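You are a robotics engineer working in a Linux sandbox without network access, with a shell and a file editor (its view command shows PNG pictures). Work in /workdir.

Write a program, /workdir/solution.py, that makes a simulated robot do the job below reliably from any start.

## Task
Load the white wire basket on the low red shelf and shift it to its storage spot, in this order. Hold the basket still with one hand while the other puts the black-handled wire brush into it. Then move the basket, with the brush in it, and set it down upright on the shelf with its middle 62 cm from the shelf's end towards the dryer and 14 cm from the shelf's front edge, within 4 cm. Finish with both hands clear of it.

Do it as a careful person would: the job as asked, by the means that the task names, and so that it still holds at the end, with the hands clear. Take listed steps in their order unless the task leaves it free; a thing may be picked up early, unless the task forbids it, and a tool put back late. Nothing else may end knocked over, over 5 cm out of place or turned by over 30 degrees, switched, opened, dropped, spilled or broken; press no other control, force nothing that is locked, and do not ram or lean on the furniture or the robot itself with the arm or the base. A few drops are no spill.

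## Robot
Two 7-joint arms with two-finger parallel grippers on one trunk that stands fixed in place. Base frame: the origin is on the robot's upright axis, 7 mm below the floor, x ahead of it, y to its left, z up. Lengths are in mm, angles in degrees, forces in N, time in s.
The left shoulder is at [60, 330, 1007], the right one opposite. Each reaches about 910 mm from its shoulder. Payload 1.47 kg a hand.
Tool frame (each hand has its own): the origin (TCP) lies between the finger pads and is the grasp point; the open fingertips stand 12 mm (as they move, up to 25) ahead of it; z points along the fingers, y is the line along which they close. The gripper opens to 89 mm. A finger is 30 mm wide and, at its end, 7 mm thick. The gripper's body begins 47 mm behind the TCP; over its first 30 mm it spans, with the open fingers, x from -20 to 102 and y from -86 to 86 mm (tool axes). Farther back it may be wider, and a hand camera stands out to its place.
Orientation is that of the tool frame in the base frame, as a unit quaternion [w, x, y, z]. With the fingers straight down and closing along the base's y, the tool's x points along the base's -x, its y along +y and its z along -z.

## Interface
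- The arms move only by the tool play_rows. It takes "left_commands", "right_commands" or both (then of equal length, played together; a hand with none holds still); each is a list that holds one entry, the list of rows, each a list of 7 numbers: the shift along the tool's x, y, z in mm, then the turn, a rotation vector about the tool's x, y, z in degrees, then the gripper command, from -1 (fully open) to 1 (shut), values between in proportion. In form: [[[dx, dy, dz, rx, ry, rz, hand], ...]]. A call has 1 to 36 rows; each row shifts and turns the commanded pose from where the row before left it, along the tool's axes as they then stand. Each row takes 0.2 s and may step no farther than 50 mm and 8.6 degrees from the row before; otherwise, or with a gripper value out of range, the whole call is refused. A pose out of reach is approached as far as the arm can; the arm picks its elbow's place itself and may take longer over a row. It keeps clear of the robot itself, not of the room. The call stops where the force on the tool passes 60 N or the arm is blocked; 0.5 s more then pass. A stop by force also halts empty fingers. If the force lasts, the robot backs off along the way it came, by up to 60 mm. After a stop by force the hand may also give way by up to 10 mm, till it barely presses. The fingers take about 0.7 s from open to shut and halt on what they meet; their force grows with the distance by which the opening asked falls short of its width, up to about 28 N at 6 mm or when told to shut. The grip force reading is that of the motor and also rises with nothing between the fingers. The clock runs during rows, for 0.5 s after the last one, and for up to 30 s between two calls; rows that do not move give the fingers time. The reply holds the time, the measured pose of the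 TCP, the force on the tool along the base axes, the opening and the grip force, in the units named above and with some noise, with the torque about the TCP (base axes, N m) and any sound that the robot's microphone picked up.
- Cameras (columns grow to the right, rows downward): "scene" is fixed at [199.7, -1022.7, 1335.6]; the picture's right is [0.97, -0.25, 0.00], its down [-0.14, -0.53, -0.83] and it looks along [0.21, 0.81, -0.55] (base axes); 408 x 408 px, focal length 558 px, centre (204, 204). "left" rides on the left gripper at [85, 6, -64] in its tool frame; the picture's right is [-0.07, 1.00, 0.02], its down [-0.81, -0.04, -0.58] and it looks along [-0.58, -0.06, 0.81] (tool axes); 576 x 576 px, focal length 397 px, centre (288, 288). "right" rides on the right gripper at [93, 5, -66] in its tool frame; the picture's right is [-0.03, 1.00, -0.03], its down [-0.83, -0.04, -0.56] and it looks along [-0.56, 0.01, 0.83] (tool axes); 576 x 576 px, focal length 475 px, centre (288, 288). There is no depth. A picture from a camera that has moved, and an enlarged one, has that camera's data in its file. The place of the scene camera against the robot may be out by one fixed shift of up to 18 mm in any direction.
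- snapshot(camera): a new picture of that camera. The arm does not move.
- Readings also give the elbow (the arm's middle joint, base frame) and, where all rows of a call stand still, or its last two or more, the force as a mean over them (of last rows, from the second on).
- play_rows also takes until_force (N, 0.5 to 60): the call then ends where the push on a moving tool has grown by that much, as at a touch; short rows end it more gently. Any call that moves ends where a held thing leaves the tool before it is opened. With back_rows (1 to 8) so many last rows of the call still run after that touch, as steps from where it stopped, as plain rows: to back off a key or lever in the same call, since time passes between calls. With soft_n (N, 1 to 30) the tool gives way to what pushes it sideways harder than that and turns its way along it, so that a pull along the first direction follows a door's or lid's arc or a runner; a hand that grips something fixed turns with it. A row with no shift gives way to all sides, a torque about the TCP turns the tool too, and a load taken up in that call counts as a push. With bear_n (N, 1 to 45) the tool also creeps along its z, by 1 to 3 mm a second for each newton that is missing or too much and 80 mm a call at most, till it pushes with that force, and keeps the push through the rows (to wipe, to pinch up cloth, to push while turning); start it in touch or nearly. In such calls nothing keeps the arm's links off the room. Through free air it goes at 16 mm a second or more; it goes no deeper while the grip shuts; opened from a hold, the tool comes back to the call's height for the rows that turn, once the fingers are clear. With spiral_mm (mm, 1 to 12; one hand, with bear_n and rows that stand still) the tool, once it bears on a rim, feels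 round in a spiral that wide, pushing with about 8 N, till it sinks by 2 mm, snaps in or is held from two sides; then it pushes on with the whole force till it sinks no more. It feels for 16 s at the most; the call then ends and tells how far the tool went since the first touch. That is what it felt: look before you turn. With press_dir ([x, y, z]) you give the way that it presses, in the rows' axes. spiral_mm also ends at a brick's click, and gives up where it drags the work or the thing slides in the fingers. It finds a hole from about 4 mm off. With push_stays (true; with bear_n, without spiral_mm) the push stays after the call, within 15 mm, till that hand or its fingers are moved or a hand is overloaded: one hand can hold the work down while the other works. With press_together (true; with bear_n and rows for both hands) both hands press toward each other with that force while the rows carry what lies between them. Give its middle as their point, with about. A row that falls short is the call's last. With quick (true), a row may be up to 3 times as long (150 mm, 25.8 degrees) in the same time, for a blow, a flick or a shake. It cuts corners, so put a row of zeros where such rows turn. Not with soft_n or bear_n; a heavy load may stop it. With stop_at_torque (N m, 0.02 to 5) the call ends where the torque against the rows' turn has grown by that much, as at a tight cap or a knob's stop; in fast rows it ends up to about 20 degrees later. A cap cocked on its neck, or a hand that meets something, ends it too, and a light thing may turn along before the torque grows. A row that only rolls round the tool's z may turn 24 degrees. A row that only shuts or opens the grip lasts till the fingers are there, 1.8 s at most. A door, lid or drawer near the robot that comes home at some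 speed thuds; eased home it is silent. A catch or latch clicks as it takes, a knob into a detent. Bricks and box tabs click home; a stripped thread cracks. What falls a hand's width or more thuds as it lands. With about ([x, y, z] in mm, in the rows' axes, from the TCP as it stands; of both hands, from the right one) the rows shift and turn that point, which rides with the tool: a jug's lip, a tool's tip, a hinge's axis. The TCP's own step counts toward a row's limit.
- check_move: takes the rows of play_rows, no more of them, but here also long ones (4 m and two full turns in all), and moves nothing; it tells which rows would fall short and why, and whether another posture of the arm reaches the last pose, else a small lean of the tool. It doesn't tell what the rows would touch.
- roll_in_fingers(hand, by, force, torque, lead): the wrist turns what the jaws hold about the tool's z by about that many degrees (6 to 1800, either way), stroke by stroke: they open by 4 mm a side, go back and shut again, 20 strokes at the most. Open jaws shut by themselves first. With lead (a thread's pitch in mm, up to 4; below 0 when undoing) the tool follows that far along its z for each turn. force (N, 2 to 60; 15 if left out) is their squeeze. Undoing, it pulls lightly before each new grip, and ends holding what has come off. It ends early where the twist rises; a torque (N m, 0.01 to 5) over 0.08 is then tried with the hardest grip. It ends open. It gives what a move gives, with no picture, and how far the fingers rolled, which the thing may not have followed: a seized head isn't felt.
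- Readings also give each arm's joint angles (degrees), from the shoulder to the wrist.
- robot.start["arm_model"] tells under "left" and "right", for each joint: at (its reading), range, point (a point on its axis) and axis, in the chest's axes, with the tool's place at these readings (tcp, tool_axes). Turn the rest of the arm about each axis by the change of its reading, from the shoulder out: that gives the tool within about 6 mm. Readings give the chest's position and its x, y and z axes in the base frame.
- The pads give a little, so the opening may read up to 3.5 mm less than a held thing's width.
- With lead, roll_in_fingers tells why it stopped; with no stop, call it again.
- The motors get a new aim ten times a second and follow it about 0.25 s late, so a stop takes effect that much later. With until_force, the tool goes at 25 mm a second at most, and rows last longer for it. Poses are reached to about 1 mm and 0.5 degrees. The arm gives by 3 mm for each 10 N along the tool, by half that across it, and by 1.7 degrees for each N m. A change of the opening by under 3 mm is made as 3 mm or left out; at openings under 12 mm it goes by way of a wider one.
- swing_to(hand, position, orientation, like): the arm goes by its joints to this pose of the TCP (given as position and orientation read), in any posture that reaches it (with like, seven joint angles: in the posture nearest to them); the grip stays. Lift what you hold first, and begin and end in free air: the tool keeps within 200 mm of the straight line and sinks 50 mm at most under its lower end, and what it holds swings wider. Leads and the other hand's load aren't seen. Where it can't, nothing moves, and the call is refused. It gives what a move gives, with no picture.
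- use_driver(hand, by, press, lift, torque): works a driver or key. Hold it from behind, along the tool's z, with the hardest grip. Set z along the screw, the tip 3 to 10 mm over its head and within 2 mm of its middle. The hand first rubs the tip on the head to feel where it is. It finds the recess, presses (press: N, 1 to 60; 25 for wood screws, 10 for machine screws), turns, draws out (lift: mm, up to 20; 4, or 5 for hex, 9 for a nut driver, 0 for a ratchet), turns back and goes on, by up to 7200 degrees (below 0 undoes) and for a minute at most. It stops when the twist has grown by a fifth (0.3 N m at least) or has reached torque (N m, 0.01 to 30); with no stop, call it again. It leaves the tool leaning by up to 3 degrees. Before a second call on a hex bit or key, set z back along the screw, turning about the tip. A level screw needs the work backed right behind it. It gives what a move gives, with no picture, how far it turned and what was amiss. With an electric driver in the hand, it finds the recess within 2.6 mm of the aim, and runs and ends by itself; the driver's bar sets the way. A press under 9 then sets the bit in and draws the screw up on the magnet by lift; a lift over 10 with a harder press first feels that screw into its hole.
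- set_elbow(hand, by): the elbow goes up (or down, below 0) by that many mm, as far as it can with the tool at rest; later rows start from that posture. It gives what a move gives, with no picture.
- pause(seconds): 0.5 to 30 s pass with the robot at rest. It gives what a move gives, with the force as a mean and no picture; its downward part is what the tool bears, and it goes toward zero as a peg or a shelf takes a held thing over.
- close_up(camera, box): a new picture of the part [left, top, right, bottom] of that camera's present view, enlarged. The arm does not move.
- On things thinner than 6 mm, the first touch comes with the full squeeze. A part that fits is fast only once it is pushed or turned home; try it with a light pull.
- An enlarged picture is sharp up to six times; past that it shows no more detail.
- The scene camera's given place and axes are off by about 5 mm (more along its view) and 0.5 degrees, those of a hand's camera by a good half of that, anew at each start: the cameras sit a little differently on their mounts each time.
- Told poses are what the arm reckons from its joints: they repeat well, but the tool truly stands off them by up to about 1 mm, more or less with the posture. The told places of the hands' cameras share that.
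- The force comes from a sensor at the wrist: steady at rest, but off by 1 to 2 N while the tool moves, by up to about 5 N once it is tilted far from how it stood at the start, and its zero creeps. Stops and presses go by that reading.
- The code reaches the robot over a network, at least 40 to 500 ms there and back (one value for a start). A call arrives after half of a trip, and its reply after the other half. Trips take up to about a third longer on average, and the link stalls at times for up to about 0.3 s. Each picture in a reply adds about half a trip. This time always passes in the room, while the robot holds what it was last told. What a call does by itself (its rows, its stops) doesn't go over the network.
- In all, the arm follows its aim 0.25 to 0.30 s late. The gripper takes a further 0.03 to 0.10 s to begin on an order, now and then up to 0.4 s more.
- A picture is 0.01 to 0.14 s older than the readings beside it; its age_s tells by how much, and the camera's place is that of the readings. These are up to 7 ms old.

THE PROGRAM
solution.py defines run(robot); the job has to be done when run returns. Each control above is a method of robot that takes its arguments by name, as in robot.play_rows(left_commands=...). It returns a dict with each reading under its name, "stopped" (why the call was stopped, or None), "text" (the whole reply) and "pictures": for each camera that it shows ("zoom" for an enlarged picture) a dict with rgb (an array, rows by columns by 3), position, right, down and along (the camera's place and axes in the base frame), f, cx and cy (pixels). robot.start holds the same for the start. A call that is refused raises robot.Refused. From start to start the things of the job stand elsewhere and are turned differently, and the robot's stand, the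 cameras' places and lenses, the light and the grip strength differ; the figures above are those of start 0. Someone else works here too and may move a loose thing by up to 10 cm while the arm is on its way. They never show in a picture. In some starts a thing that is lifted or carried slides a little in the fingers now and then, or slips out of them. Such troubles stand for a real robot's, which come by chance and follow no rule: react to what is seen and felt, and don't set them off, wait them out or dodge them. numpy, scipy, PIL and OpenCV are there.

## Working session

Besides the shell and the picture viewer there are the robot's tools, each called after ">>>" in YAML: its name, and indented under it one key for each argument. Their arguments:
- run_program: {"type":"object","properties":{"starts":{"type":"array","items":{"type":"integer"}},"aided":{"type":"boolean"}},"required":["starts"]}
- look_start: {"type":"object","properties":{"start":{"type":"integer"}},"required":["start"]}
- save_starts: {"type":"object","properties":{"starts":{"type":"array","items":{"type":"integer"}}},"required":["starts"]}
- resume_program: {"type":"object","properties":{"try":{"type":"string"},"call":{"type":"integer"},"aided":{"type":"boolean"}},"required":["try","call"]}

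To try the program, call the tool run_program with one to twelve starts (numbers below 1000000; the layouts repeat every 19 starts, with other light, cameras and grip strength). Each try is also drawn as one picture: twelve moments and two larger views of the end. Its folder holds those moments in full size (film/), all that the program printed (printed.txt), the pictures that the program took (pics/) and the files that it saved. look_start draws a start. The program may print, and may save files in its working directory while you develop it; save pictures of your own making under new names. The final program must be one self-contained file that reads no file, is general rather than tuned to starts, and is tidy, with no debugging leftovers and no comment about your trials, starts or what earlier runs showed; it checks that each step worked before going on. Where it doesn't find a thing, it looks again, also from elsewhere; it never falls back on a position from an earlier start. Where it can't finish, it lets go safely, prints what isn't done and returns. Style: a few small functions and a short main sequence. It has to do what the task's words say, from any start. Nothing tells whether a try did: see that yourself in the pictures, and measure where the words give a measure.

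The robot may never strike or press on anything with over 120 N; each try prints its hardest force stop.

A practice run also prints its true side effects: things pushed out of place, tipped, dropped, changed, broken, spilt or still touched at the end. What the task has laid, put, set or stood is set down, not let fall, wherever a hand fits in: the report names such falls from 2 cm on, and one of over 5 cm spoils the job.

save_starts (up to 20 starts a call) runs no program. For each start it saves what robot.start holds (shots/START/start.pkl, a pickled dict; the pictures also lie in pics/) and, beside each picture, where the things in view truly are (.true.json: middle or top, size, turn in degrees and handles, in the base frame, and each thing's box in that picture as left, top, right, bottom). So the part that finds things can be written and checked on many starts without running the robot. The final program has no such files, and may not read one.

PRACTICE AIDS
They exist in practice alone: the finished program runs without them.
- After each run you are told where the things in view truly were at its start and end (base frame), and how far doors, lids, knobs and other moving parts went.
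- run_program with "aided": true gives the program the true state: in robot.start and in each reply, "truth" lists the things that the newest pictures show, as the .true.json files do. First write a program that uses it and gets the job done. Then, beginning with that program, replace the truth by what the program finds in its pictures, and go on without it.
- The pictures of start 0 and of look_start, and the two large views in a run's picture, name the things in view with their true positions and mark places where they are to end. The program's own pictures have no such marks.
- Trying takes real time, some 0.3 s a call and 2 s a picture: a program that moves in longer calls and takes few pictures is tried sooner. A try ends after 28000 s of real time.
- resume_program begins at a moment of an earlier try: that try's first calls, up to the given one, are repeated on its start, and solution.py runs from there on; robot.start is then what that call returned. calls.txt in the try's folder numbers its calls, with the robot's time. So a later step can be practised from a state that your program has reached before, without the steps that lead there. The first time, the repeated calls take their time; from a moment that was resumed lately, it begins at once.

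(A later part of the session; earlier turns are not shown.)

```bash
cd /workdir && sed 's/ q\[[^]]*\]//g' $(ls -d runs/*_start0 | tail -1)/log.txt | grep -v snap | cut -c1-210
```

```text
1 t6.1 first_look<survey |l 450 220 960 a 0 -0 22 F 0.0 -0.2 -0.1 g 88.8 |r 450 -220 960 a 0 0 22 F 0.0 0.1 0.1 g 88.8
    find_shelf Shelf(([403.5, 477.5, 471.5]), yaw=(-3.0), depth=(285.0))
4 t10.9 survey |l 527 270 951 a -3 0 25 F -0.2 -0.6 -0.3 g 88.8 |r 506 -149 951 a -3 0 24 F -0.4 -0.4 -0.3 g 88.8
7 t14.7 survey |l 522 162 952 a -3 0 25 F 0.5 -0.2 0.6 g 88.8 |r 497 -308 952 a -3 -0 25 F 0.1 0.1 0.0 g 88.8
10 t17.7 survey |l 517 51 952 a -3 0 25 F 0.5 -0.5 -0.2 g 88.8 |r 490 -469 952 a -3 0 25 F 0.0 0.3 0.1 g 88.8
    find_shelf Shelf(([401.4, 478.3, 471.5]), yaw=(-2.75), depth=(285.0))
    fit_basket (Basket(([492.3, 132.4, 483.5]), yaw=(9.28), size=([182.3, 334.6, 148.6])), (0.44))
    fit_basket (Basket(([485.5, 118.7, 481.8]), yaw=(9.29), size=([200. , 360. , 150.1])), (0.81))
    fit_basket (Basket(([483.9, 127.4, 480.4]), yaw=(9.26), size=([200.5, 378.7, 150.5])), (0.66))
    find_shelf Shelf(([403.2, 474.2, 478.3]), yaw=(-2.75), depth=(282.0))
    find_clutter (1639, (907.99))
13 t26.4 rise_to<travel |l 517 51 958 a -3 0 25 F 0.1 -0.1 -0.3 g 88.8
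14 t28.0 travel<stand_back |l 519 159 958 a -3 -0 25 F 0.6 0.4 -0.4 g 88.8
15 t30.0 rise_to<travel |r 489 -469 957 a -3 0 25 F -0.3 0.0 0.0 g 88.8
16 t32.8 travel<stand_back |r 502 -221 959 a -3 -0 25 F -0.3 -0.3 -0.2 g 88.8
    fit_basket (Basket(([485. , 118.6, 481.3]), yaw=(9.31), size=([200. , 360. , 150.1])), (0.80))
    fit_brush (Brush(([ 475.1, -266.4,  487.8]), yaw=(88.65), length=(183.49), side=-1), (1.28))
    fit_brush (Brush(([ 485.4, -266.6,  487.8]), yaw=(-101.27), length=(185.39), side=0), (1.55))
    fit_brush (Brush(([ 485.3, -268.2,  487.8]), yaw=(78.48), length=(183.71), side=1), (1.81))
    plan_transfer ('left', ([ 483. , -279.6,  515.6, -101.5,   24. ,   30. ]), (-1.52))
    plan_transfer ('right', ([ 483. , -279.6,  502.6,   78.5,    0. ,   10. ]), (-0.1))
19 t38.9 jaws<take_end |l 519 158 958 a -3 0 25 F 0.3 -0.1 0.2 g 50.2 {'left_mean force': [0.21, -0.25, 0.07], 'right_mean force': [-0.17, -0.37, -0.14]}
20 t41.5 travel<take_end |l 454 301 838 a 9 -0 15 F 0.3 0.0 0.1 g 50.2
21 t43.6 travel<take_end |l 456 304 704 a 10 0 15 F 0.4 -0.3 0.2 g 50.2
    fit_basket (Basket(([485.1, 118.2, 480.6]), yaw=(9.27), size=([200. , 360. , 150.1])), (0.74))
23 t46.0 take_end<put_brush_in |l 456 301 684 a 9 0 15 F 0.4 -0.1 0.2 g 50.2
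24 t49.1 take_end<put_brush_in |l 455 302 635 a 9 -0 15 F -0.1 -0.1 -0.1 g 50.2
    fit_basket (Basket(([484.3, 118. , 481.8]), yaw=(9.09), size=([200. , 360. , 150.1])), (0.45))
26 t51.1 jaws<take_end |l 455 302 635 a 9 -1 15 F 0.8 1.6 0.1 g 14.5 {'left_mean force': [-0.14, 1.02, 0.36], 'right_mean force': [-0.2, -0.2, 0.23]}
27 t52.7 jaws<take_brush |r 502 -221 959 a -3 -0 25 F -0.2 -0.2 0.3 g 50.2 {'left_mean force': [-0.31, 0.77, 1.02], 'right_mean force': [-0.18, -0.2, 0.22]}
28 t56.2 travel<take_brush |r 483 -279 838 a 78 -0 10 F 0.1 0.0 0.0 g 50.2
    fit_brush (Brush(([ 477.5, -267.3,  487.8]), yaw=(89.19), length=(184.21), side=-1), (1.38))
    fit_brush (Brush(([ 487.8, -267.5,  487.8]), yaw=(-101.09), length=(185.87), side=0), (1.60))
    fit_brush (Brush(([ 488. , -269. ,  487.8]), yaw=(78.53), length=(184.36), side=1), (1.92))
    plan_transfer ('right', ([ 485.7, -280.3,  502.6,   78.5,    0. ,   10. ]), (-0.1))
30 t60.1 travel<take_brush |r 486 -281 839 a 79 0 10 F 0.3 0.0 0.1 g 50.2
31 t63.6 take_brush<put_brush_in |r 486 -280 557 a 79 0 10 F 0.3 0.1 -0.3 g 50.2
    fit_brush (Brush(([ 487.1, -271.3,  487.8]), yaw=(78.57), length=(184.36), side=1), (1.57))
33 t66.8 take_brush<put_brush_in |r 486 -280 518 a 79 -0 10 F 0.3 0.1 -0.2 g 50.2
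34 t69.8 touch_down<take_brush |r 486 -280 502 a 79 -0 10 F 0.4 0.0 0.1 g 50.2 STOP stopped in row 10 (right hand): the force on the tool changed by as much as was asked; the commanded pose now lies on the row'
35 t70.9 lift<take_brush |r 486 -280 506 a 79 -0 10 F 0.7 -0.2 -0.4 g 50.2
    fit_brush (Brush(([ 487.1, -269.9,  487.8]), yaw=(78.57), length=(184.36), side=1), (1.31))
37 t72.9 jaws<take_brush |r 486 -280 507 a 79 -0 10 F 0.7 -0.1 -0.2 g 18.2 {'left_mean force': [-0.42, 0.53, 0.78], 'right_mean force': [0.56, -0.12, -0.07]}
38 t75.7 rise_to<carry_brush |r 486 -280 721 a 79 -0 10 F 0.5 -0.4 -0.2 g 0.0 STOP stopped in row 9 (right hand): the held thing left the tool; the commanded pose is now the measured one {'heard': 'thud', 'stop
39 t77.1 touch_down<let_go |l 455 302 634 a 9 -2 15 F 0.3 0.7 -0.4 g 14.5 STOP stopped in row 3 (left hand): the force on the tool changed by as much as was asked; the commanded pose now lies on the row's line,
40 t78.7 jaws<let_go |l 455 302 634 a 9 -1 15 F 0.0 -0.2 -0.1 g 49.5 |r 486 -280 721 a 79 -0 10 F 0.5 -0.3 -0.1 g 49.5 {'left_mean force': [0.04, 0.03, -0.03], 'right_mean force': [0.46, -0.33, -0.15]}
41 t81.5 rise_to<stand_back |l 454 302 838 a 9 -2 15 F -0.5 0.1 -0.3 g 49.5 |r 485 -279 839 a 79 -0 10 F 0.3 0.1 -0.3 g 49.5
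42 t83.4 rise_to<travel |r 485 -280 958 a 79 -0 10 F 0.5 0.1 -0.3 g 49.5
43 t86.9 travel<stand_back |r 502 -221 958 a -3 -0 25 F -0.1 -0.2 0.2 g 49.5
44 t89.0 rise_to<travel |l 454 301 958 a 9 -1 15 F 0.3 -0.4 -0.5 g 49.5
45 t91.1 travel<stand_back |l 521 158 958 a -3 -0 25 F 0.1 -0.1 -0.4 g 49.5
    fit_basket (Basket(([483.6, 117.8, 481.5]), yaw=(8.62), size=([200. , 360. , 150.1])), (0.75))
    fit_brush (Brush(([ 488.8, -270.2,  487.8]), yaw=(92.06), length=(185.38), side=-1), (1.36))
    fit_brush (Brush(([ 499.7, -269.7,  487.8]), yaw=(-98.25), length=(187.67), side=0), (1.54))
    fit_brush (Brush(([ 499.7, -272.2,  487.8]), yaw=(81.52), length=(184.23), side=1), (1.85))
    plan_transfer ('left', ([ 498. , -283.6,  515.6,  -98.5,   24. ,   30. ]), (-2.23))
    plan_transfer ('right', ([ 498. , -283.6,  502.6,   81.5,    0. ,   10. ]), (-0.11))
48 t96.8 jaws<take_end |l 521 158 958 a -3 -0 25 F -0.1 -0.1 -0.1 g 49.5 {'left_mean force': [-0.18, -0.03, -0.12], 'right_mean force': [0.13, -0.05, 0.01]}
49 t99.3 travel<take_end |l 456 302 838 a 9 -0 15 F 0.0 -0.1 0.0 g 49.5
50 t101.6 travel<take_end |l 455 303 705 a 9 0 15 F 0.1 -0.4 -0.1 g 49.5
    fit_basket (Basket(([483.2, 116.9, 480. ]), yaw=(8.60), size=([200. , 360. , 150.1])), (0.72))
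52 t104.0 take_end<put_brush_in |l 455 301 683 a 9 0 15 F 0.0 -0.2 -0.4 g 49.5
53 t107.0 take_end<put_brush_in |l 455 300 634 a 8 0 15 F -0.2 -0.1 -0.5 g 49.5
    fit_basket (Basket(([482.8, 117. , 481.5]), yaw=(8.49), size=([200. , 360. , 150.1])), (0.49))
55 t109.5 jaws<take_end |l 455 300 634 a 9 -1 15 F -0.6 0.4 -0.4 g 14.5 {'left_mean force': [-0.03, 0.71, -0.16], 'right_mean force': [-0.07, 0.03, -0.1]}
56 t110.5 jaws<take_brush |r 502 -221 958 a -3 -0 25 F -0.1 0.0 -0.1 g 49.5 {'left_mean force': [-0.22, 0.36, 0.23], 'right_mean force': [-0.06, 0.02, -0.11]}
57 t114.1 travel<take_brush |r 498 -283 839 a 81 0 10 F 0.6 -0.1 -0.1 g 49.5
    fit_brush (Brush(([ 492.1, -272.3,  487.8]), yaw=(92.48), length=(183.37), side=-1), (1.39))
    fit_brush (Brush(([ 502.9, -272.5,  487.8]), yaw=(-98.13), length=(185.64), side=0), (1.58))
    fit_brush (Brush(([ 503. , -273.7,  487.8]), yaw=(81.67), length=(184.17), side=1), (1.91))
    plan_transfer ('right', ([ 501.3, -285.2,  502.6,   81.7,    0. ,   10. ]), (-0.11))
59 t117.9 travel<take_brush |r 501 -285 838 a 81 0 10 F 0.5 -0.3 -0.1 g 49.5
60 t121.3 take_brush<put_brush_in |r 502 -286 557 a 82 -0 10 F 0.3 -0.2 -0.3 g 49.5
    fit_brush (Brush(([ 501.1, -277.6,  487.8]), yaw=(81.59), length=(184.17), side=1), (1.64))
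62 t124.4 take_brush<put_brush_in |r 501 -285 518 a 82 0 10 F 0.6 -0.3 -0.2 g 49.5
63 t127.3 touch_down<take_brush |r 502 -285 502 a 82 0 10 F 0.0 0.0 0.1 g 49.5 STOP stopped in row 10 (right hand): the force on the tool changed by as much as was asked; the commanded pose now lies on the row'
64 t128.4 lift<take_brush |r 502 -285 506 a 82 0 10 F 0.6 -0.2 -0.2 g 49.5
    fit_brush (Brush(([ 500.9, -275.8,  487.8]), yaw=(81.47), length=(184.17), side=1), (1.43))
66 t130.6 jaws<take_brush |r 502 -285 507 a 82 0 10 F -0.2 -0.2 2.0 g 18.2 {'left_mean force': [-0.55, 0.66, 0.45], 'right_mean force': [0.36, 0.0, 0.11]}
67 t132.4 rise_to<carry_brush |r 500 -285 632 a 82 0 10 F 0.4 -0.1 -0.8 g 0.0 STOP stopped in row 6 (right hand): the held thing left the tool; the commanded pose is now the measured one {'stopped in row 6 (rig
68 t133.9 touch_down<let_go |l 455 301 633 a 8 -2 15 F 0.0 1.7 0.8 g 14.5 STOP stopped in row 3 (left hand): the force on the tool changed by as much as was asked; the commanded pose now lies on the row's line,
69 t135.4 jaws<let_go |l 455 300 633 a 8 -1 15 F 0.0 -0.1 -0.2 g 50.2 |r 500 -285 632 a 82 0 10 F 0.3 0.1 -0.6 g 49.5 {'left_mean force': [-0.13, 0.08, -0.31], 'right_mean force': [0.4, 0.05, -0.46]}
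70 t138.3 rise_to<stand_back |l 455 301 838 a 8 -1 15 F -0.3 0.2 -0.3 g 50.2 |r 500 -285 838 a 82 0 10 F 0.3 -0.2 -0.5 g 49.5
71 t140.2 rise_to<travel |r 500 -285 959 a 82 0 10 F 0.2 -0.4 -0.7 g 49.5
72 t143.7 travel<stand_back |r 502 -221 958 a -3 -0 25 F 0.0 0.0 -0.2 g 49.5
73 t145.7 rise_to<travel |l 455 300 959 a 8 -1 15 F 0.3 0.6 0.1 g 50.2
74 t147.9 travel<stand_back |l 521 158 958 a -2 0 25 F 0.0 -0.2 -0.7 g 50.2
    fit_basket (Basket(([480.9, 116.1, 482. ]), yaw=(7.59), size=([200. , 360. , 150.1])), (0.86))
    fit_brush (Brush(([ 490.1, -287.7,  487.8]), yaw=(93.11), length=(185.55), side=-1), (1.41))
    fit_brush (Brush(([ 500.8, -287.4,  487.8]), yaw=(-97.34), length=(188.07), side=0), (1.54))
    fit_brush (Brush(([ 501. , -289.7,  487.8]), yaw=(82.22), length=(186.39), side=1), (1.83))
    plan_transfer ('left', ([ 499.4, -300.9,  515.6,  -97.8,   24. ,   30. ]), (-5.19))
    plan_transfer ('right', ([ 499.4, -300.9,  502.6,   82.2,    0. ,   10. ]), (-0.11))
77 t153.5 jaws<take_end |l 521 158 957 a -3 0 25 F -0.1 -0.3 -0.5 g 50.2 {'left_mean force': [-0.12, -0.24, -0.48], 'right_mean force': [0.17, -0.1, 0.04]}
78 t156.1 travel<take_end |l 455 300 838 a 8 0 15 F 0.2 -0.1 -0.4 g 50.2
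79 t158.3 travel<take_end |l 458 301 705 a 8 0 15 F 0.2 -0.2 -0.8 g 50.2
    fit_basket (Basket(([480.1, 115.4, 480.9]), yaw=(7.49), size=([200. , 360. , 150.1])), (0.71))
81 t161.0 take_end<put_brush_in |l 455 300 685 a 7 -0 15 F 0.4 0.0 -0.5 g 50.2
82 t164.0 take_end<put_brush_in |l 457 300 634 a 7 0 15 F -0.1 -0.1 -0.4 g 50.2
    fit_basket (Basket(([480.2, 115.1, 482. ]), yaw=(7.57), size=([200. , 360. , 150.1])), (0.47))
84 t166.2 jaws<take_end |l 456 300 634 a 8 -1 15 F 0.5 1.7 -0.4 g 14.5 {'left_mean force': [-0.02, 0.44, -0.41], 'right_mean force': [0.2, -0.12, -0.17]}
85 t167.4 jaws<take_brush |r 502 -221 958 a -3 -0 25 F 0.4 -0.1 -0.1 g 49.5 {'left_mean force': [0.06, 0.58, 0.44], 'right_mean force': [0.2, -0.13, -0.17]}
86 t170.9 travel<take_brush |r 498 -301 838 a 82 0 10 F 0.6 -0.1 -0.2 g 49.5
    fit_brush (Brush(([ 493.6, -290.2,  487.8]), yaw=(93.14), length=(182.91), side=-1), (1.42))
    fit_brush (Brush(([ 504.5, -290. ,  487.8]), yaw=(-97.71), length=(185.08), side=0), (1.55))
    fit_brush (Brush(([ 504.5, -291.9,  487.8]), yaw=(82.13), length=(183.95), side=1), (1.88))
    plan_transfer ('right', ([ 502.9, -303.4,  502.6,   82.1,    0. ,   10. ]), (-0.11))
88 t174.6 travel<take_brush |r 503 -303 839 a 82 0 10 F 0.5 0.1 -0.3 g 49.5
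89 t178.7 take_brush<put_brush_in |r 504 -304 557 a 82 -0 10 F 0.3 -0.1 -0.2 g 49.5
    fit_brush (Brush(([ 502.4, -295.3,  487.8]), yaw=(81.82), length=(183.95), side=1), (1.62))
91 t181.8 take_brush<put_brush_in |r 503 -304 518 a 82 -0 10 F 0.7 -0.2 -0.4 g 49.5
92 t184.8 touch_down<take_brush |r 502 -304 502 a 82 -0 10 F 0.9 -0.3 0.4 g 49.5 STOP stopped in row 10 (right hand): the force on the tool changed by as much as was asked; the commanded pose now lies on the ro
93 t185.9 lift<take_brush |r 502 -304 506 a 82 -0 10 F 0.5 -0.2 -0.3 g 49.5
    fit_brush (Brush(([ 502.4, -293.5,  487.8]), yaw=(81.81), length=(183.95), side=1), (1.42))
95 t188.1 jaws<take_brush |r 503 -304 507 a 82 -0 10 F 0.5 0.0 -0.5 g 18.2 {'left_mean force': [0.27, 0.44, 0.0], 'right_mean force': [0.42, -0.12, -0.16]}
96 t190.8 rise_to<carry_brush |r 502 -304 721 a 82 -0 10 F 0.5 0.0 -1.3 g 18.2
97 t192.3 carry_brush<put_brush_in |r 499 -213 721 a 82 -0 10 F 0.8 0.0 -0.6 g 0.0 STOP stopped in row 4 (right hand): the held thing left the tool; the commanded pose is now the measured one {'heard': 'thud', 
98 t193.4 touch_down<let_go |l 457 300 633 a 7 -2 15 F 1.2 0.4 0.4 g 14.5 STOP stopped in row 1 (left hand): the force on the tool changed by as much as was asked; the commanded pose now lies on the row's line,
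99 t195.0 jaws<let_go |l 457 300 634 a 7 -1 15 F 0.4 -0.4 -0.4 g 49.5 |r 499 -214 721 a 82 -0 10 F 0.6 0.1 -0.3 g 50.2 {'left_mean force': [0.18, 0.03, -0.52], 'right_mean force': [0.63, 0.14, -0.35]}
100 t197.8 rise_to<stand_back |l 456 300 838 a 7 -1 15 F 0.2 -0.1 -0.9 g 49.5 |r 499 -214 839 a 82 -0 10 F 0.4 -0.2 -0.4 g 50.2
101 t199.9 rise_to<travel |r 498 -214 958 a 82 -0 10 F 0.7 0.0 -0.4 g 50.2
102 t203.5 travel<stand_back |r 502 -221 959 a -3 -0 25 F 0.0 0.3 -0.2 g 50.2
103 t205.4 rise_to<travel |l 456 300 959 a 7 -1 15 F 0.1 -0.7 -0.7 g 49.5
104 t207.5 travel<stand_back |l 521 158 958 a -3 0 25 F 0.0 -0.4 -0.3 g 49.5
    fit_basket (Basket(([479.5, 114. , 481.6]), yaw=(7.07), size=([200. , 360. , 150.1])), (0.82))
    fit_brush (Brush(([ 491.8, -238.6,  487.8]), yaw=(97.06), length=(184.05), side=-1), (1.20))
    fit_brush (Brush(([ 501.7, -237.5,  487.8]), yaw=(-93.01), length=(184.92), side=0), (1.48))
    fit_brush (Brush(([ 502.2, -239.2,  487.8]), yaw=(86.48), length=(183.55), side=1), (1.72))
    plan_transfer ('left', ([ 501.5, -250.8,  511. ,  -93.5,   12. ,   30. ]), (-1.08))
    plan_transfer ('right', ([ 501.5, -250.8,  502.6,   86.5,    0. ,   10. ]), (-0.11))
107 t213.2 jaws<take_end |l 520 158 958 a -3 -0 25 F 0.1 -0.4 -0.6 g 49.5 {'left_mean force': [0.19, -0.4, -0.56], 'right_mean force': [0.14, 0.03, 0.04]}
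108 t215.5 travel<take_end |l 456 299 838 a 7 0 15 F 0.5 -0.5 -0.5 g 49.5
109 t217.4 travel<take_end |l 458 299 704 a 8 0 15 F 0.3 -0.3 -0.5 g 49.5
    fit_basket (Basket(([478.7, 113.4, 480.9]), yaw=(6.96), size=([200. , 360. , 150.1])), (0.70))
111 t219.6 take_end<put_brush_in |l 457 297 685 a 7 -0 15 F 0.3 -0.4 -0.6 g 49.5
112 t222.7 take_end<put_brush_in |l 455 299 634 a 7 -0 15 F 0.1 -0.5 -0.4 g 49.5
    fit_basket (Basket(([478.7, 113.2, 481.8]), yaw=(6.97), size=([200. , 360. , 150.1])), (0.49))
114 t224.7 jaws<take_end |l 455 299 634 a 7 -1 15 F 0.4 0.4 -0.5 g 14.5 {'left_mean force': [0.18, 0.01, -0.3], 'right_mean force': [0.24, -0.06, -0.13]}
115 t225.8 jaws<take_brush |r 502 -221 959 a -3 -0 25 F 0.3 0.0 -0.1 g 50.2 {'left_mean force': [0.28, 0.57, 0.18], 'right_mean force': [0.21, -0.06, -0.13]}
116 t229.6 travel<take_brush |r 501 -250 837 a 87 0 10 F 0.3 -0.4 -0.6 g 50.2
    fit_brush (Brush(([ 494. , -238.9,  487.8]), yaw=(97.24), length=(183.92), side=-1), (1.33))
    fit_brush (Brush(([ 505.1, -238.2,  487.8]), yaw=(-92.91), length=(185.40), side=0), (1.56))
    fit_brush (Brush(([ 505.4, -238.8,  487.8]), yaw=(86.87), length=(184.20), side=1), (1.90))
    plan_transfer ('right', ([ 504.8, -250.4,  502.6,   86.9,    0. ,   10. ]), (-0.11))
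118 t233.2 travel<take_brush |r 505 -250 839 a 87 0 10 F 0.6 -0.1 -0.3 g 50.2
119 t236.5 take_brush<put_brush_in |r 507 -251 558 a 87 -0 10 F 0.8 0.1 -0.1 g 50.2
    fit_brush (Brush(([ 504.2, -242.9,  487.8]), yaw=(86.64), length=(184.20), side=1), (1.63))
121 t239.9 take_brush<put_brush_in |r 504 -252 517 a 87 -0 9 F 0.6 -0.3 -0.5 g 50.2
122 t242.7 touch_down<take_brush |r 505 -251 502 a 87 -0 9 F 0.5 0.3 0.6 g 50.2 STOP stopped in row 10 (right hand): the force on the tool changed by as much as was asked; the commanded pose now lies on the row
123 t243.8 lift<take_brush |r 504 -252 506 a 87 -0 9 F 0.4 0.0 -0.5 g 50.2
    fit_brush (Brush(([ 504.5, -241. ,  487.8]), yaw=(86.69), length=(184.20), side=1), (1.40))
125 t245.8 jaws<take_brush |r 505 -251 507 a 87 -0 9 F 0.3 -0.1 -0.6 g 18.2 {'left_mean force': [0.2, 0.76, -0.01], 'right_mean force': [0.31, 0.01, -0.44]}
126 t247.8 rise_to<carry_brush |r 504 -252 627 a 87 0 10 F 0.3 -0.2 -0.7 g 0.0 STOP stopped in row 6 (right hand): the held thing left the tool; the commanded pose is now the measured one {'stopped in row 6 (ri
127 t249.2 touch_down<let_go |l 454 299 634 a 7 -2 14 F 0.4 1.8 -1.0 g 14.5 STOP stopped in row 2 (left hand): the force on the tool changed by as much as was asked; the commanded pose now lies on the row's lin
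128 t250.7 jaws<let_go |l 454 298 634 a 7 -1 14 F 0.2 -0.3 -0.7 g 49.5 |r 505 -252 627 a 87 0 9 F 0.5 0.0 -0.6 g 50.5 {'left_mean force': [0.33, 0.01, -0.58], 'right_mean force': [0.37, -0.15, -0.5]}
129 t254.4 rise_to<stand_back |l 453 300 838 a 7 -1 14 F 0.3 -0.2 -0.9 g 49.5 |r 505 -252 839 a 87 0 9 F 0.5 -0.2 -0.3 g 50.5
130 t256.5 rise_to<travel |r 505 -253 958 a 87 0 9 F 0.8 -0.1 -0.3 g 50.5
131 t260.2 travel<stand_back |r 502 -221 958 a -3 0 25 F 0.1 0.2 -0.3 g 50.5
132 t262.2 rise_to<travel |l 454 300 959 a 7 -1 14 F 0.4 -0.2 -1.1 g 50.2
133 t264.4 travel<stand_back |l 520 158 958 a -3 -0 25 F 0.4 -0.2 -0.8 g 50.2
    fit_basket (Basket(([478.4, 112.8, 481.8]), yaw=(6.82), size=([200. , 360. , 150.1])), (0.94))
    fit_brush (Brush(([ 503.5, -245.7,  487.8]), yaw=(104.79), length=(182.97), side=-1), (1.23))
    fit_brush (Brush(([ 512.4, -244. ,  487.8]), yaw=(-85.86), length=(185.72), side=0), (1.42))
    fit_brush (Brush(([ 513.2, -245.9,  487.8]), yaw=(93.35), length=(182.72), side=1), (1.68))
    plan_transfer ('left', ([ 513.8, -257.6,  513.5,  -86.6,   18. ,   30. ]), (-1.45))
    plan_transfer ('right', ([ 513.8, -257.6,  502.6,   93.4,    0. ,   10. ]), (-0.12))
136 t270.0 jaws<take_end |l 520 158 958 a -3 -0 25 F 0.4 0.1 -0.8 g 50.2 {'left_mean force': [0.4, 0.03, -0.77], 'right_mean force': [0.25, -0.13, -0.3]}
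137 t272.3 travel<take_end |l 456 297 839 a 7 -0 15 F 0.2 -0.2 -1.1 g 50.2
138 t274.4 travel<take_end |l 457 299 705 a 7 0 15 F 0.4 -0.2 -0.6 g 49.5
    fit_basket (Basket(([477.7, 112.3, 480.8]), yaw=(6.76), size=([200. , 360. , 150.1])), (0.70))
140 t276.6 take_end<put_brush_in |l 456 297 684 a 7 -0 15 F 0.3 0.1 -0.7 g 50.2
141 t279.5 take_end<put_brush_in |l 457 297 634 a 7 -0 15 F 0.2 0.0 -0.6 g 49.5
    fit_basket (Basket(([477.8, 112.3, 481.9]), yaw=(6.77), size=([200. , 360. , 150.1])), (0.48))
143 t281.6 jaws<take_end |l 456 297 634 a 7 -1 15 F -0.8 0.7 -0.8 g 14.5 {'left_mean force': [0.43, 0.84, -0.43], 'right_mean force': [0.07, 0.14, -0.18]}
144 t282.7 jaws<take_brush |r 502 -221 958 a -3 0 25 F 0.0 0.1 -0.1 g 50.5 {'left_mean force': [0.82, 1.07, 0.01], 'right_mean force': [0.06, 0.12, -0.19]}
145 t286.4 travel<take_brush |r 514 -258 838 a 94 -0 10 F 0.4 -0.1 -0.6 g 50.5
    fit_brush (Brush(([ 507.3, -246.4,  487.8]), yaw=(105.08), length=(182.88), side=-1), (1.32))
    fit_brush (Brush(([ 516.7, -244.9,  487.8]), yaw=(-85.83), length=(185.70), side=0), (1.52))
    fit_brush (Brush(([ 517.2, -245.9,  487.8]), yaw=(93.89), length=(183.60), side=1), (1.85))
    plan_transfer ('right', ([ 518. , -257.5,  502.6,   93.9,    0. ,   10. ]), (-0.13))
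147 t290.2 travel<take_brush |r 518 -258 838 a 94 -0 10 F 0.2 0.1 -0.5 g 50.5
148 t293.5 take_brush<put_brush_in |r 517 -258 556 a 94 0 10 F 0.3 0.2 -0.5 g 50.5
    fit_brush (Brush(([ 515.8, -248.1,  487.8]), yaw=(93.47), length=(183.60), side=1), (1.73))
150 t296.6 take_brush<put_brush_in |r 518 -258 518 a 94 0 10 F 0.5 -0.4 -0.4 g 50.5
151 t299.6 touch_down<take_brush |r 518 -257 502 a 94 0 10 F -0.3 -0.3 0.7 g 50.5 STOP stopped in row 11 (right hand): the force on the tool changed by as much as was asked; the commanded pose now lies on the r
152 t300.7 lift<take_brush |r 518 -257 506 a 94 0 10 F 0.5 -0.4 -0.4 g 50.5
    fit_brush (Brush(([ 515.5, -247.4,  487.8]), yaw=(93.52), length=(183.60), side=1), (1.51))
154 t302.8 jaws<take_brush |r 518 -257 506 a 94 0 10 F 0.4 0.1 -0.3 g 18.2 {'left_mean force': [0.81, 0.88, -0.01], 'right_mean force': [0.3, -0.18, -0.35]}
155 t305.5 rise_to<carry_brush |r 517 -258 722 a 94 -0 10 F 0.1 -0.1 -0.4 g 0.0 STOP stopped in row 9 (right hand): the held thing left the tool; the commanded pose is now the measured one {'heard': 'thud', 'st
156 t306.9 touch_down<let_go |l 456 297 634 a 7 -2 14 F -3.0 1.9 9.4 g 14.5 STOP stopped in row 2 (left hand): the force on the tool changed by as much as was asked; the commanded pose now lies on the row's lin
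157 t308.4 jaws<let_go |l 456 296 634 a 7 -1 15 F 0.5 -0.1 -0.6 g 49.5 |r 517 -258 722 a 94 -0 10 F 0.4 -0.1 -0.2 g 50.2 {'left_mean force': [0.57, -0.03, -0.52], 'right_mean force': [0.35, -0.26, -0.33]}
158 t311.2 rise_to<stand_back |l 456 297 839 a 7 -1 15 F 0.5 0.0 -0.8 g 49.5 |r 517 -258 838 a 94 -0 10 F 0.7 -0.1 -0.4 g 50.2
159 t313.9 rise_to<travel |r 517 -258 958 a 94 -0 10 F 0.5 -0.1 -0.5 g 50.2
160 t317.6 travel<stand_back |r 502 -221 958 a -3 0 25 F 0.1 0.2 -0.3 g 50.2
161 t319.5 rise_to<travel |l 456 297 959 a 7 -1 15 F 0.3 0.4 -0.9 g 49.5
162 t321.6 travel<stand_back |l 521 158 958 a -3 -0 25 F 0.2 -0.1 -0.8 g 49.5
    fit_basket (Basket(([478.2, 111. , 481.9]), yaw=(6.85), size=([200. , 360. , 150.1])), (0.95))
    fit_brush (Brush(([ 522.4, -250. ,  487.8]), yaw=(106.50), length=(184.38), side=-1), (1.29))
    fit_brush (Brush(([ 532.3, -247.2,  487.8]), yaw=(-83.43), length=(184.67), side=0), (1.47))
    fit_brush (Brush(([ 533. , -248. ,  487.8]), yaw=(95.69), length=(185.14), side=1), (1.74))
165 t326.4 jaws<let_go |l 520 158 958 a -3 -0 25 F 0.3 0.0 -0.8 g 49.5 |r 502 -221 958 a -3 0 25 F 0.3 0.0 -0.3 g 50.2 {'left_mean force': [0.31, -0.1, -0.78], 'right_mean force': [0.11, -0.05, -0.35]}
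```

```bash
cd /workdir && wc -l dev/p*.py && cat dev/p0_head.py dev/p2_move.py
```

```text
   82 dev/p0_head.py
  268 dev/p1_see.py
  209 dev/p2_move.py
  245 dev/p3_job.py
   41 dev/p9_log.py
  845 total
"""Put the wire brush into the wire basket, then carry the basket to its storage spot.

Lengths are in mm, angles in degrees. A hand's pose is [x, y, z, yaw, roll, pitch]: with all
angles zero the fingers point down and the camera is on the far side; pitch swings the fingers
towards the camera's side, roll swings them along the line on which they close.
"""
from dataclasses import dataclass, replace
from itertools import product

import cv2
import numpy as np
from scipy import ndimage, optimize
from scipy.spatial import cKDTree
from scipy.spatial.transform import Rotation

SPOT_FROM_END, SPOT_FROM_FRONT = 620.0, 140.0
SIDE = {"left": 1, "right": -1}
FULL_GAP, READY_GAP, RELEASE_GAP = 89.0, 50.0, 38.0
TRIES = 5

# Rough shapes, from which the fits to the pictures begin.
BASKET_SIZE = (200.0, 360.0, 150.0)
WIRE_RADIUS, CORNER_RADIUS, HANDLE_HALF, HANDLE_OUT = 3.5, 20.0, 50.0, 12.0
BRUSH_LENGTH, BRUSH_THICK, BRISTLE_SHARE, BRISTLE_HEIGHT = 190.0, 19.0, 0.4, 24.0


class Trouble(Exception):
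    """A step of the job can't be done."""


def wrap(angle, period=360.0):
    return (angle + period / 2) % period - period / 2


def grid(*ranges):
    return np.stack(np.meshgrid(*ranges, indexing="ij"), axis=-1).astype(float)


@dataclass
class Frame:
    """A level frame: an origin, and a turn about the upright."""
    origin: np.ndarray
    yaw: float

    def matrix(self):
        c, s = np.cos(np.radians(self.yaw)), np.sin(np.radians(self.yaw))
        return np.array([[c, -s, 0], [s, c, 0], [0, 0, 1]])

    def to_base(self, points):
        return np.asarray(points) @ self.matrix().T + self.origin

    def to_local(self, points):
        return (np.asarray(points) - self.origin) @ self.matrix()

    def pose(self, local):
        local = np.asarray(local, float)
        return np.concatenate([self.to_base(local[..., :3]), local[..., 3:] + [self.yaw, 0, 0]], -1)

    def matches(self, other, shift, turn):
        return (np.linalg.norm((self.origin - other.origin)[:2]) < shift
                and abs(wrap(self.yaw - other.yaw)) < turn)


@dataclass
class Shelf(Frame):
    """From the top's front corner at the dryer's end; x to the wall, y to the dryer."""
    depth: float


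@dataclass
class Basket(Frame):
    """From the middle of the foot ring; x across, y along."""
    size: np.ndarray


@dataclass
class Brush(Frame):
    """From the middle of the stock; x to the head. The bristles stand to side -1, 0 (up) or 1."""
    length: float
    side: int


# ---------------------------------------------------------------- moving

def tool_axes(poses):
    return Rotation.from_euler("ZXY", np.asarray(poses)[..., 3:] + [0, 180, 0], degrees=True)


def raised(pose, by):
    return pose + [0, 0, by, 0, 0, 0]


def at_height(pose, z):
    return raised(pose, z - pose[2])


class Rig:
    """The robot, worked by poses in the base frame."""

    def __init__(self, robot):
        self.robot, self.reading = robot, robot.start
        self.gap = dict.fromkeys(SIDE, FULL_GAP)
        # The last joint tells which way round a wrist is wound.
        self.yaw = {hand: arm["at"][6] * arm["axis"][6][2] for hand, arm in robot.start["arm_model"].items()}

    def pose(self, hand):
        w, x, y, z = self.reading[hand + "_orientation"]
        upright = Rotation.from_quat([x, y, z, w]) * tool_axes(np.zeros(6))
        yaw, roll, pitch = upright.as_euler("ZXY", degrees=True)
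        return np.r_[self.reading[hand + "_position"], self.yaw[hand] + wrap(yaw - self.yaw[hand]), roll, -pitch]

    def opening(self, hand):
        return self.reading[hand + "_finger_gap"]

    def holds(self, hand):
        return self.gap[hand] == 0 and self.opening(hand) > 2

    def look(self, hand):
        pose, half = self.pose(hand), self.opening(hand) / 2
        fingers = [grid([-19, 19], [s * (half - 4), s * (half + 22)], [-45, 28 if half < 35 else 18]) for s in (1, -1)]
        picture = self.robot.snapshot(camera=hand)["pictures"][hand]
        return View(picture, [pose[:3] + tool_axes(pose).apply(box.reshape(-1, 3)) for box in fingers])

    def spare_reach(self, hand, poses):
        """By how much the arm could still stretch at these poses."""
        arm = self.robot.start["arm_model"][hand]
        shoulder, elbow, wrist = np.array(arm["point"])[[1, 3, 5]]
        to_wrist = np.array(arm["tool_axes"]) @ (wrist - arm["tcp"])
        to_shoulder = tool_axes(poses).inv().apply(shoulder + self.robot.start["chest position"] - poses[:, :3])
        needed = np.hypot(np.hypot(*to_shoulder.T[:2]) - np.hypot(*to_wrist[:2]), to_shoulder[:, 2] - to_wrist[2])
        return np.linalg.norm(elbow - shoulder) + np.linalg.norm(wrist - elbow) - needed

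    def rows(self, hand, path):
        axes = tool_axes(path)
        shifts = axes[:-1].inv().apply(np.diff(path[:, :3], axis=0))
        turns = (axes[:-1].inv() * axes[1:]).as_rotvec(degrees=True)
        return np.c_[shifts, turns, np.full(len(shifts), 1 - 2 * self.gap[hand] / FULL_GAP)].tolist()

    def follow(self, paths, **options):
        """Go through lists of poses, one for each hand that moves. True if the hands got to their ends."""
        for first in range(0, max(map(len, paths.values())) - 1, 36):
            commands = {hand + "_commands": [self.rows(hand, path[first:first + 37])] for hand, path in paths.items()}
            self.reading = self.robot.play_rows(**commands, **options)
            for hand, path in paths.items():
                self.yaw[hand] = path[first:first + 37, 3].mean()
                self.yaw[hand] = self.pose(hand)[3]
            if self.reading["stopped"]:
                return False
        return all(np.abs(self.pose(hand) - path[-1]).max() < 6 for hand, path in paths.items())

    def move(self, goals, step=35.0, **options):
        """Go straight to a pose with each hand named, by at most step in a row."""
        ways = [goal - self.pose(hand) for hand, goal in goals.items()]
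        count = 2 + int(max(max(np.linalg.norm(way[:3]) / step, np.abs(way[3:]).sum() / 8) for way in ways))
        return self.follow({hand: np.linspace(self.pose(hand), goal, count) for hand, goal in goals.items()}, **options)

    def lift(self, hands, by, step=20.0):
        return self.move({hand: raised(self.pose(hand), by) for hand in hands}, step)

    def rise_to(self, hands, z):
        goals = {hand: at_height(self.pose(hand), z) for hand in hands if self.pose(hand)[2] < z - 5}
        return not goals or self.move(goals, 25.0)

    def touch_down(self, hands, most, force):
        """Sink slowly till something is felt. True if it was."""
        self.move({hand: raised(self.pose(hand), -most) for hand in hands}, 2.0, until_force=force)
        return bool(self.reading["stopped"])

    def jaws(self, hands, gap):
        self.gap.update(dict.fromkeys(hands, gap))
        row = [0.0] * 6 + [1 - 2 * gap / FULL_GAP]
        self.reading = self.robot.play_rows(**{hand + "_commands": [[row]] for hand in hands})


# ---------------------------------------------------------------- planning

# The half open hand as balls (x, y, z, radius; tool axes): fingers, knuckles, body, wrist, camera.
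HAND_BALLS = np.array(
    [(x, y, z, 8) for x, y, z in product((-8, 8), (-29, 29), (15, -5, -25))]
    + [(0, y, -50, 12) for y in (-62, 62)]
    + [(0, y, z, 38) for y, z in product((-18, 18), (-78, -110, -142))]
    + [(0, 0, z, 48) for z in (-185, -225, -265)]
    + [(-36, 0, -105, 26), (0, -45, -165, 14), (60, 0, -92, 15), (90, 3, -66, 25)], float)
LOOK_HEIGHT, TRAVEL_HEIGHT, CARRY_LIFT, TIP_CLEARANCE = 480.0, 360.0, 30.0, 5.0
POOR_MERIT = -2.5


@dataclass
class Scene:
    shelf: Shelf
    basket: Basket
    clutter: np.ndarray

    def height(self, above_shelf):
        return self.shelf.origin[2] + above_shelf

    def spot(self):
        return Frame(self.shelf.to_base([SPOT_FROM_FRONT, -SPOT_FROM_END, 0]), self.shelf.yaw)

    def contains(self, brush):
        ends = self.basket.to_local(brush.to_base([[s * brush.length / 2, 0, 0] for s in (1, -1)]))
        return bool(np.all(np.abs(ends[:, :2]) < self.basket.size[:2] / 2 + 10))

    def wall_gap(self, poses, balls):
        return (self.shelf.depth - self.shelf.to_local(ball_centres(poses, balls))[..., 0] - balls[:, 3]).min(1)

    def room_around(self, poses, balls):
        """For each pose, the least gap from the balls to the wall, the basket and the other things."""
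        wires = wire_points(self.basket.size)[0]
        sides = [wires[wires[:, 2] == self.basket.size[2]] * [1, 1, k] for k in np.arange(0.08, 1, 0.08)]
        obstacles = cKDTree(np.r_[self.basket.to_base(np.concatenate([wires] + sides)), self.clutter])
        gaps = obstacles.query(ball_centres(poses, balls), distance_upper_bound=100)[0] - balls[:, 3]
        return np.minimum(gaps.min(1), self.wall_gap(poses, balls))


@dataclass
class Pick:
    """How a hand takes the brush: its pose, the brush as balls in the tool's axes, and the plan's merit."""
    hand: str
    pose: np.ndarray
    load: np.ndarray
    merit: float


def ball_centres(poses, balls):
    return poses[:, None, :3] + np.einsum("nij,kj->nki", tool_axes(poses).as_matrix(), balls[:, :3])


def look_pose(shelf, from_end):
    return shelf.pose([shelf.depth - 150, -from_end, LOOK_HEIGHT, 0, 0, 25])


def merit(room, reach):
    """Grows with the room and the reach to spare, less and less as they become ample."""
    return -np.exp(-room / 12) - np.exp((8 - reach) / 10)


def tip_depth(poses):
    """How far the lowest corner of the half open fingers lies under the grasp point."""
    roll, pitch = np.radians(np.abs(poses[..., 4:])).T
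    return (22 * np.cos(pitch) + 15 * np.sin(pitch)) * np.cos(roll) + 32 * np.sin(roll)


def plan_end_grip(rig, scene, hand):
    """A pose that pinches rim and handle at this hand's end of the basket, leaning off the wall as needed."""
    _, length, height = scene.basket.size
    local = np.array([(0, SIDE[hand] * (length + HANDLE_OUT) / 2, height + 3, 0, 0, pitch) for pitch in range(15, 41, 5)])
    poses = scene.basket.pose(local)
    scores = merit(scene.room_around(poses, HAND_BALLS[-1:]), rig.spare_reach(hand, poses)) - local[:, 5] / 200
    return poses[np.argmax(scores)]


def plan_lay(rig, scene, pick):
    """The best pose in which to lay the brush, held like that, on the basket's floor; and its merit."""
    side = SIDE[pick.hand]
    local = grid(np.arange(-20, 21, 10), side * np.arange(10, 91, 10), [0], -side * np.array([90, 80, 70, 60]),
                 [-6, 0, 6], [pick.pose[5]]).reshape(-1, 6)
    local[:, 2] = tip_depth(local) + TIP_CLEARANCE + 2 * WIRE_RADIUS
    poses = scene.basket.pose(local)
    room = scene.room_around(poses, np.r_[HAND_BALLS, pick.load])
    scores = merit(room, rig.spare_reach(pick.hand, poses)) - np.abs(local[:, 4]) / 60 - np.abs(local[:, 1]) / 1000
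    return poses[np.argmax(scores)], scores.max()


def plan_pick(rig, scene, hand, brush, way, offset, pitch):
    """The best roll for taking the brush that way round, offset along it and with that pitch."""
    local = np.array([(offset, 0, 0, 90 - 90 * way, roll, pitch) for roll in range(-24, 25, 6)], float)
    local[:, 2] = tip_depth(local) - BRUSH_THICK / 2
    poses = brush.pose(local)
    poses[:, 3] = scene.shelf.yaw + wrap(poses[:, 3] - scene.shelf.yaw)
    room = np.min([scene.room_around(raised(poses, z), HAND_BALLS) for z in (0, 60, 120)], axis=0)
    winding = np.maximum(np.abs(poses[:, 3] + 20 * SIDE[hand]) - 110, 0)
    scores = merit(room, rig.spare_reach(hand, poses)) - np.abs(local[:, 4]) / 30 - (winding / 25) ** 2
    pose = poses[np.argmax(scores)]
    corners = brush.to_base(grid([8 - brush.length / 2, brush.length / 2 - 8], [0, brush.side * BRISTLE_HEIGHT], [0]))
    load = tool_axes(pose).inv().apply(corners.reshape(-1, 3) - pose[:3])
    return Pick(hand, pose, np.c_[load, np.full(4, 12)], scores.max())


def plan_transfer(rig, scene, hand, brush):
    """The grip on the brush's handle that suits both taking it up and laying it in the basket."""
    beside_bristles = brush.length * (0.5 - BRISTLE_SHARE) - 30
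    picks = []
    for way, back, pitch in product((1, -1), (0, 20), (0, 10, 20, 30)):
        pick = plan_pick(rig, scene, hand, brush, way, beside_bristles - back, pitch)
        lay, lay_merit = plan_lay(rig, scene, pick)
        cost = back / 60 + abs(pitch - 10) / 150 + abs(pick.pose[3] - lay[3]) / 1000
        picks.append(replace(pick, merit=pick.merit + max(lay_merit, POOR_MERIT) - cost))
    return max(picks, key=lambda pick: pick.merit)
```

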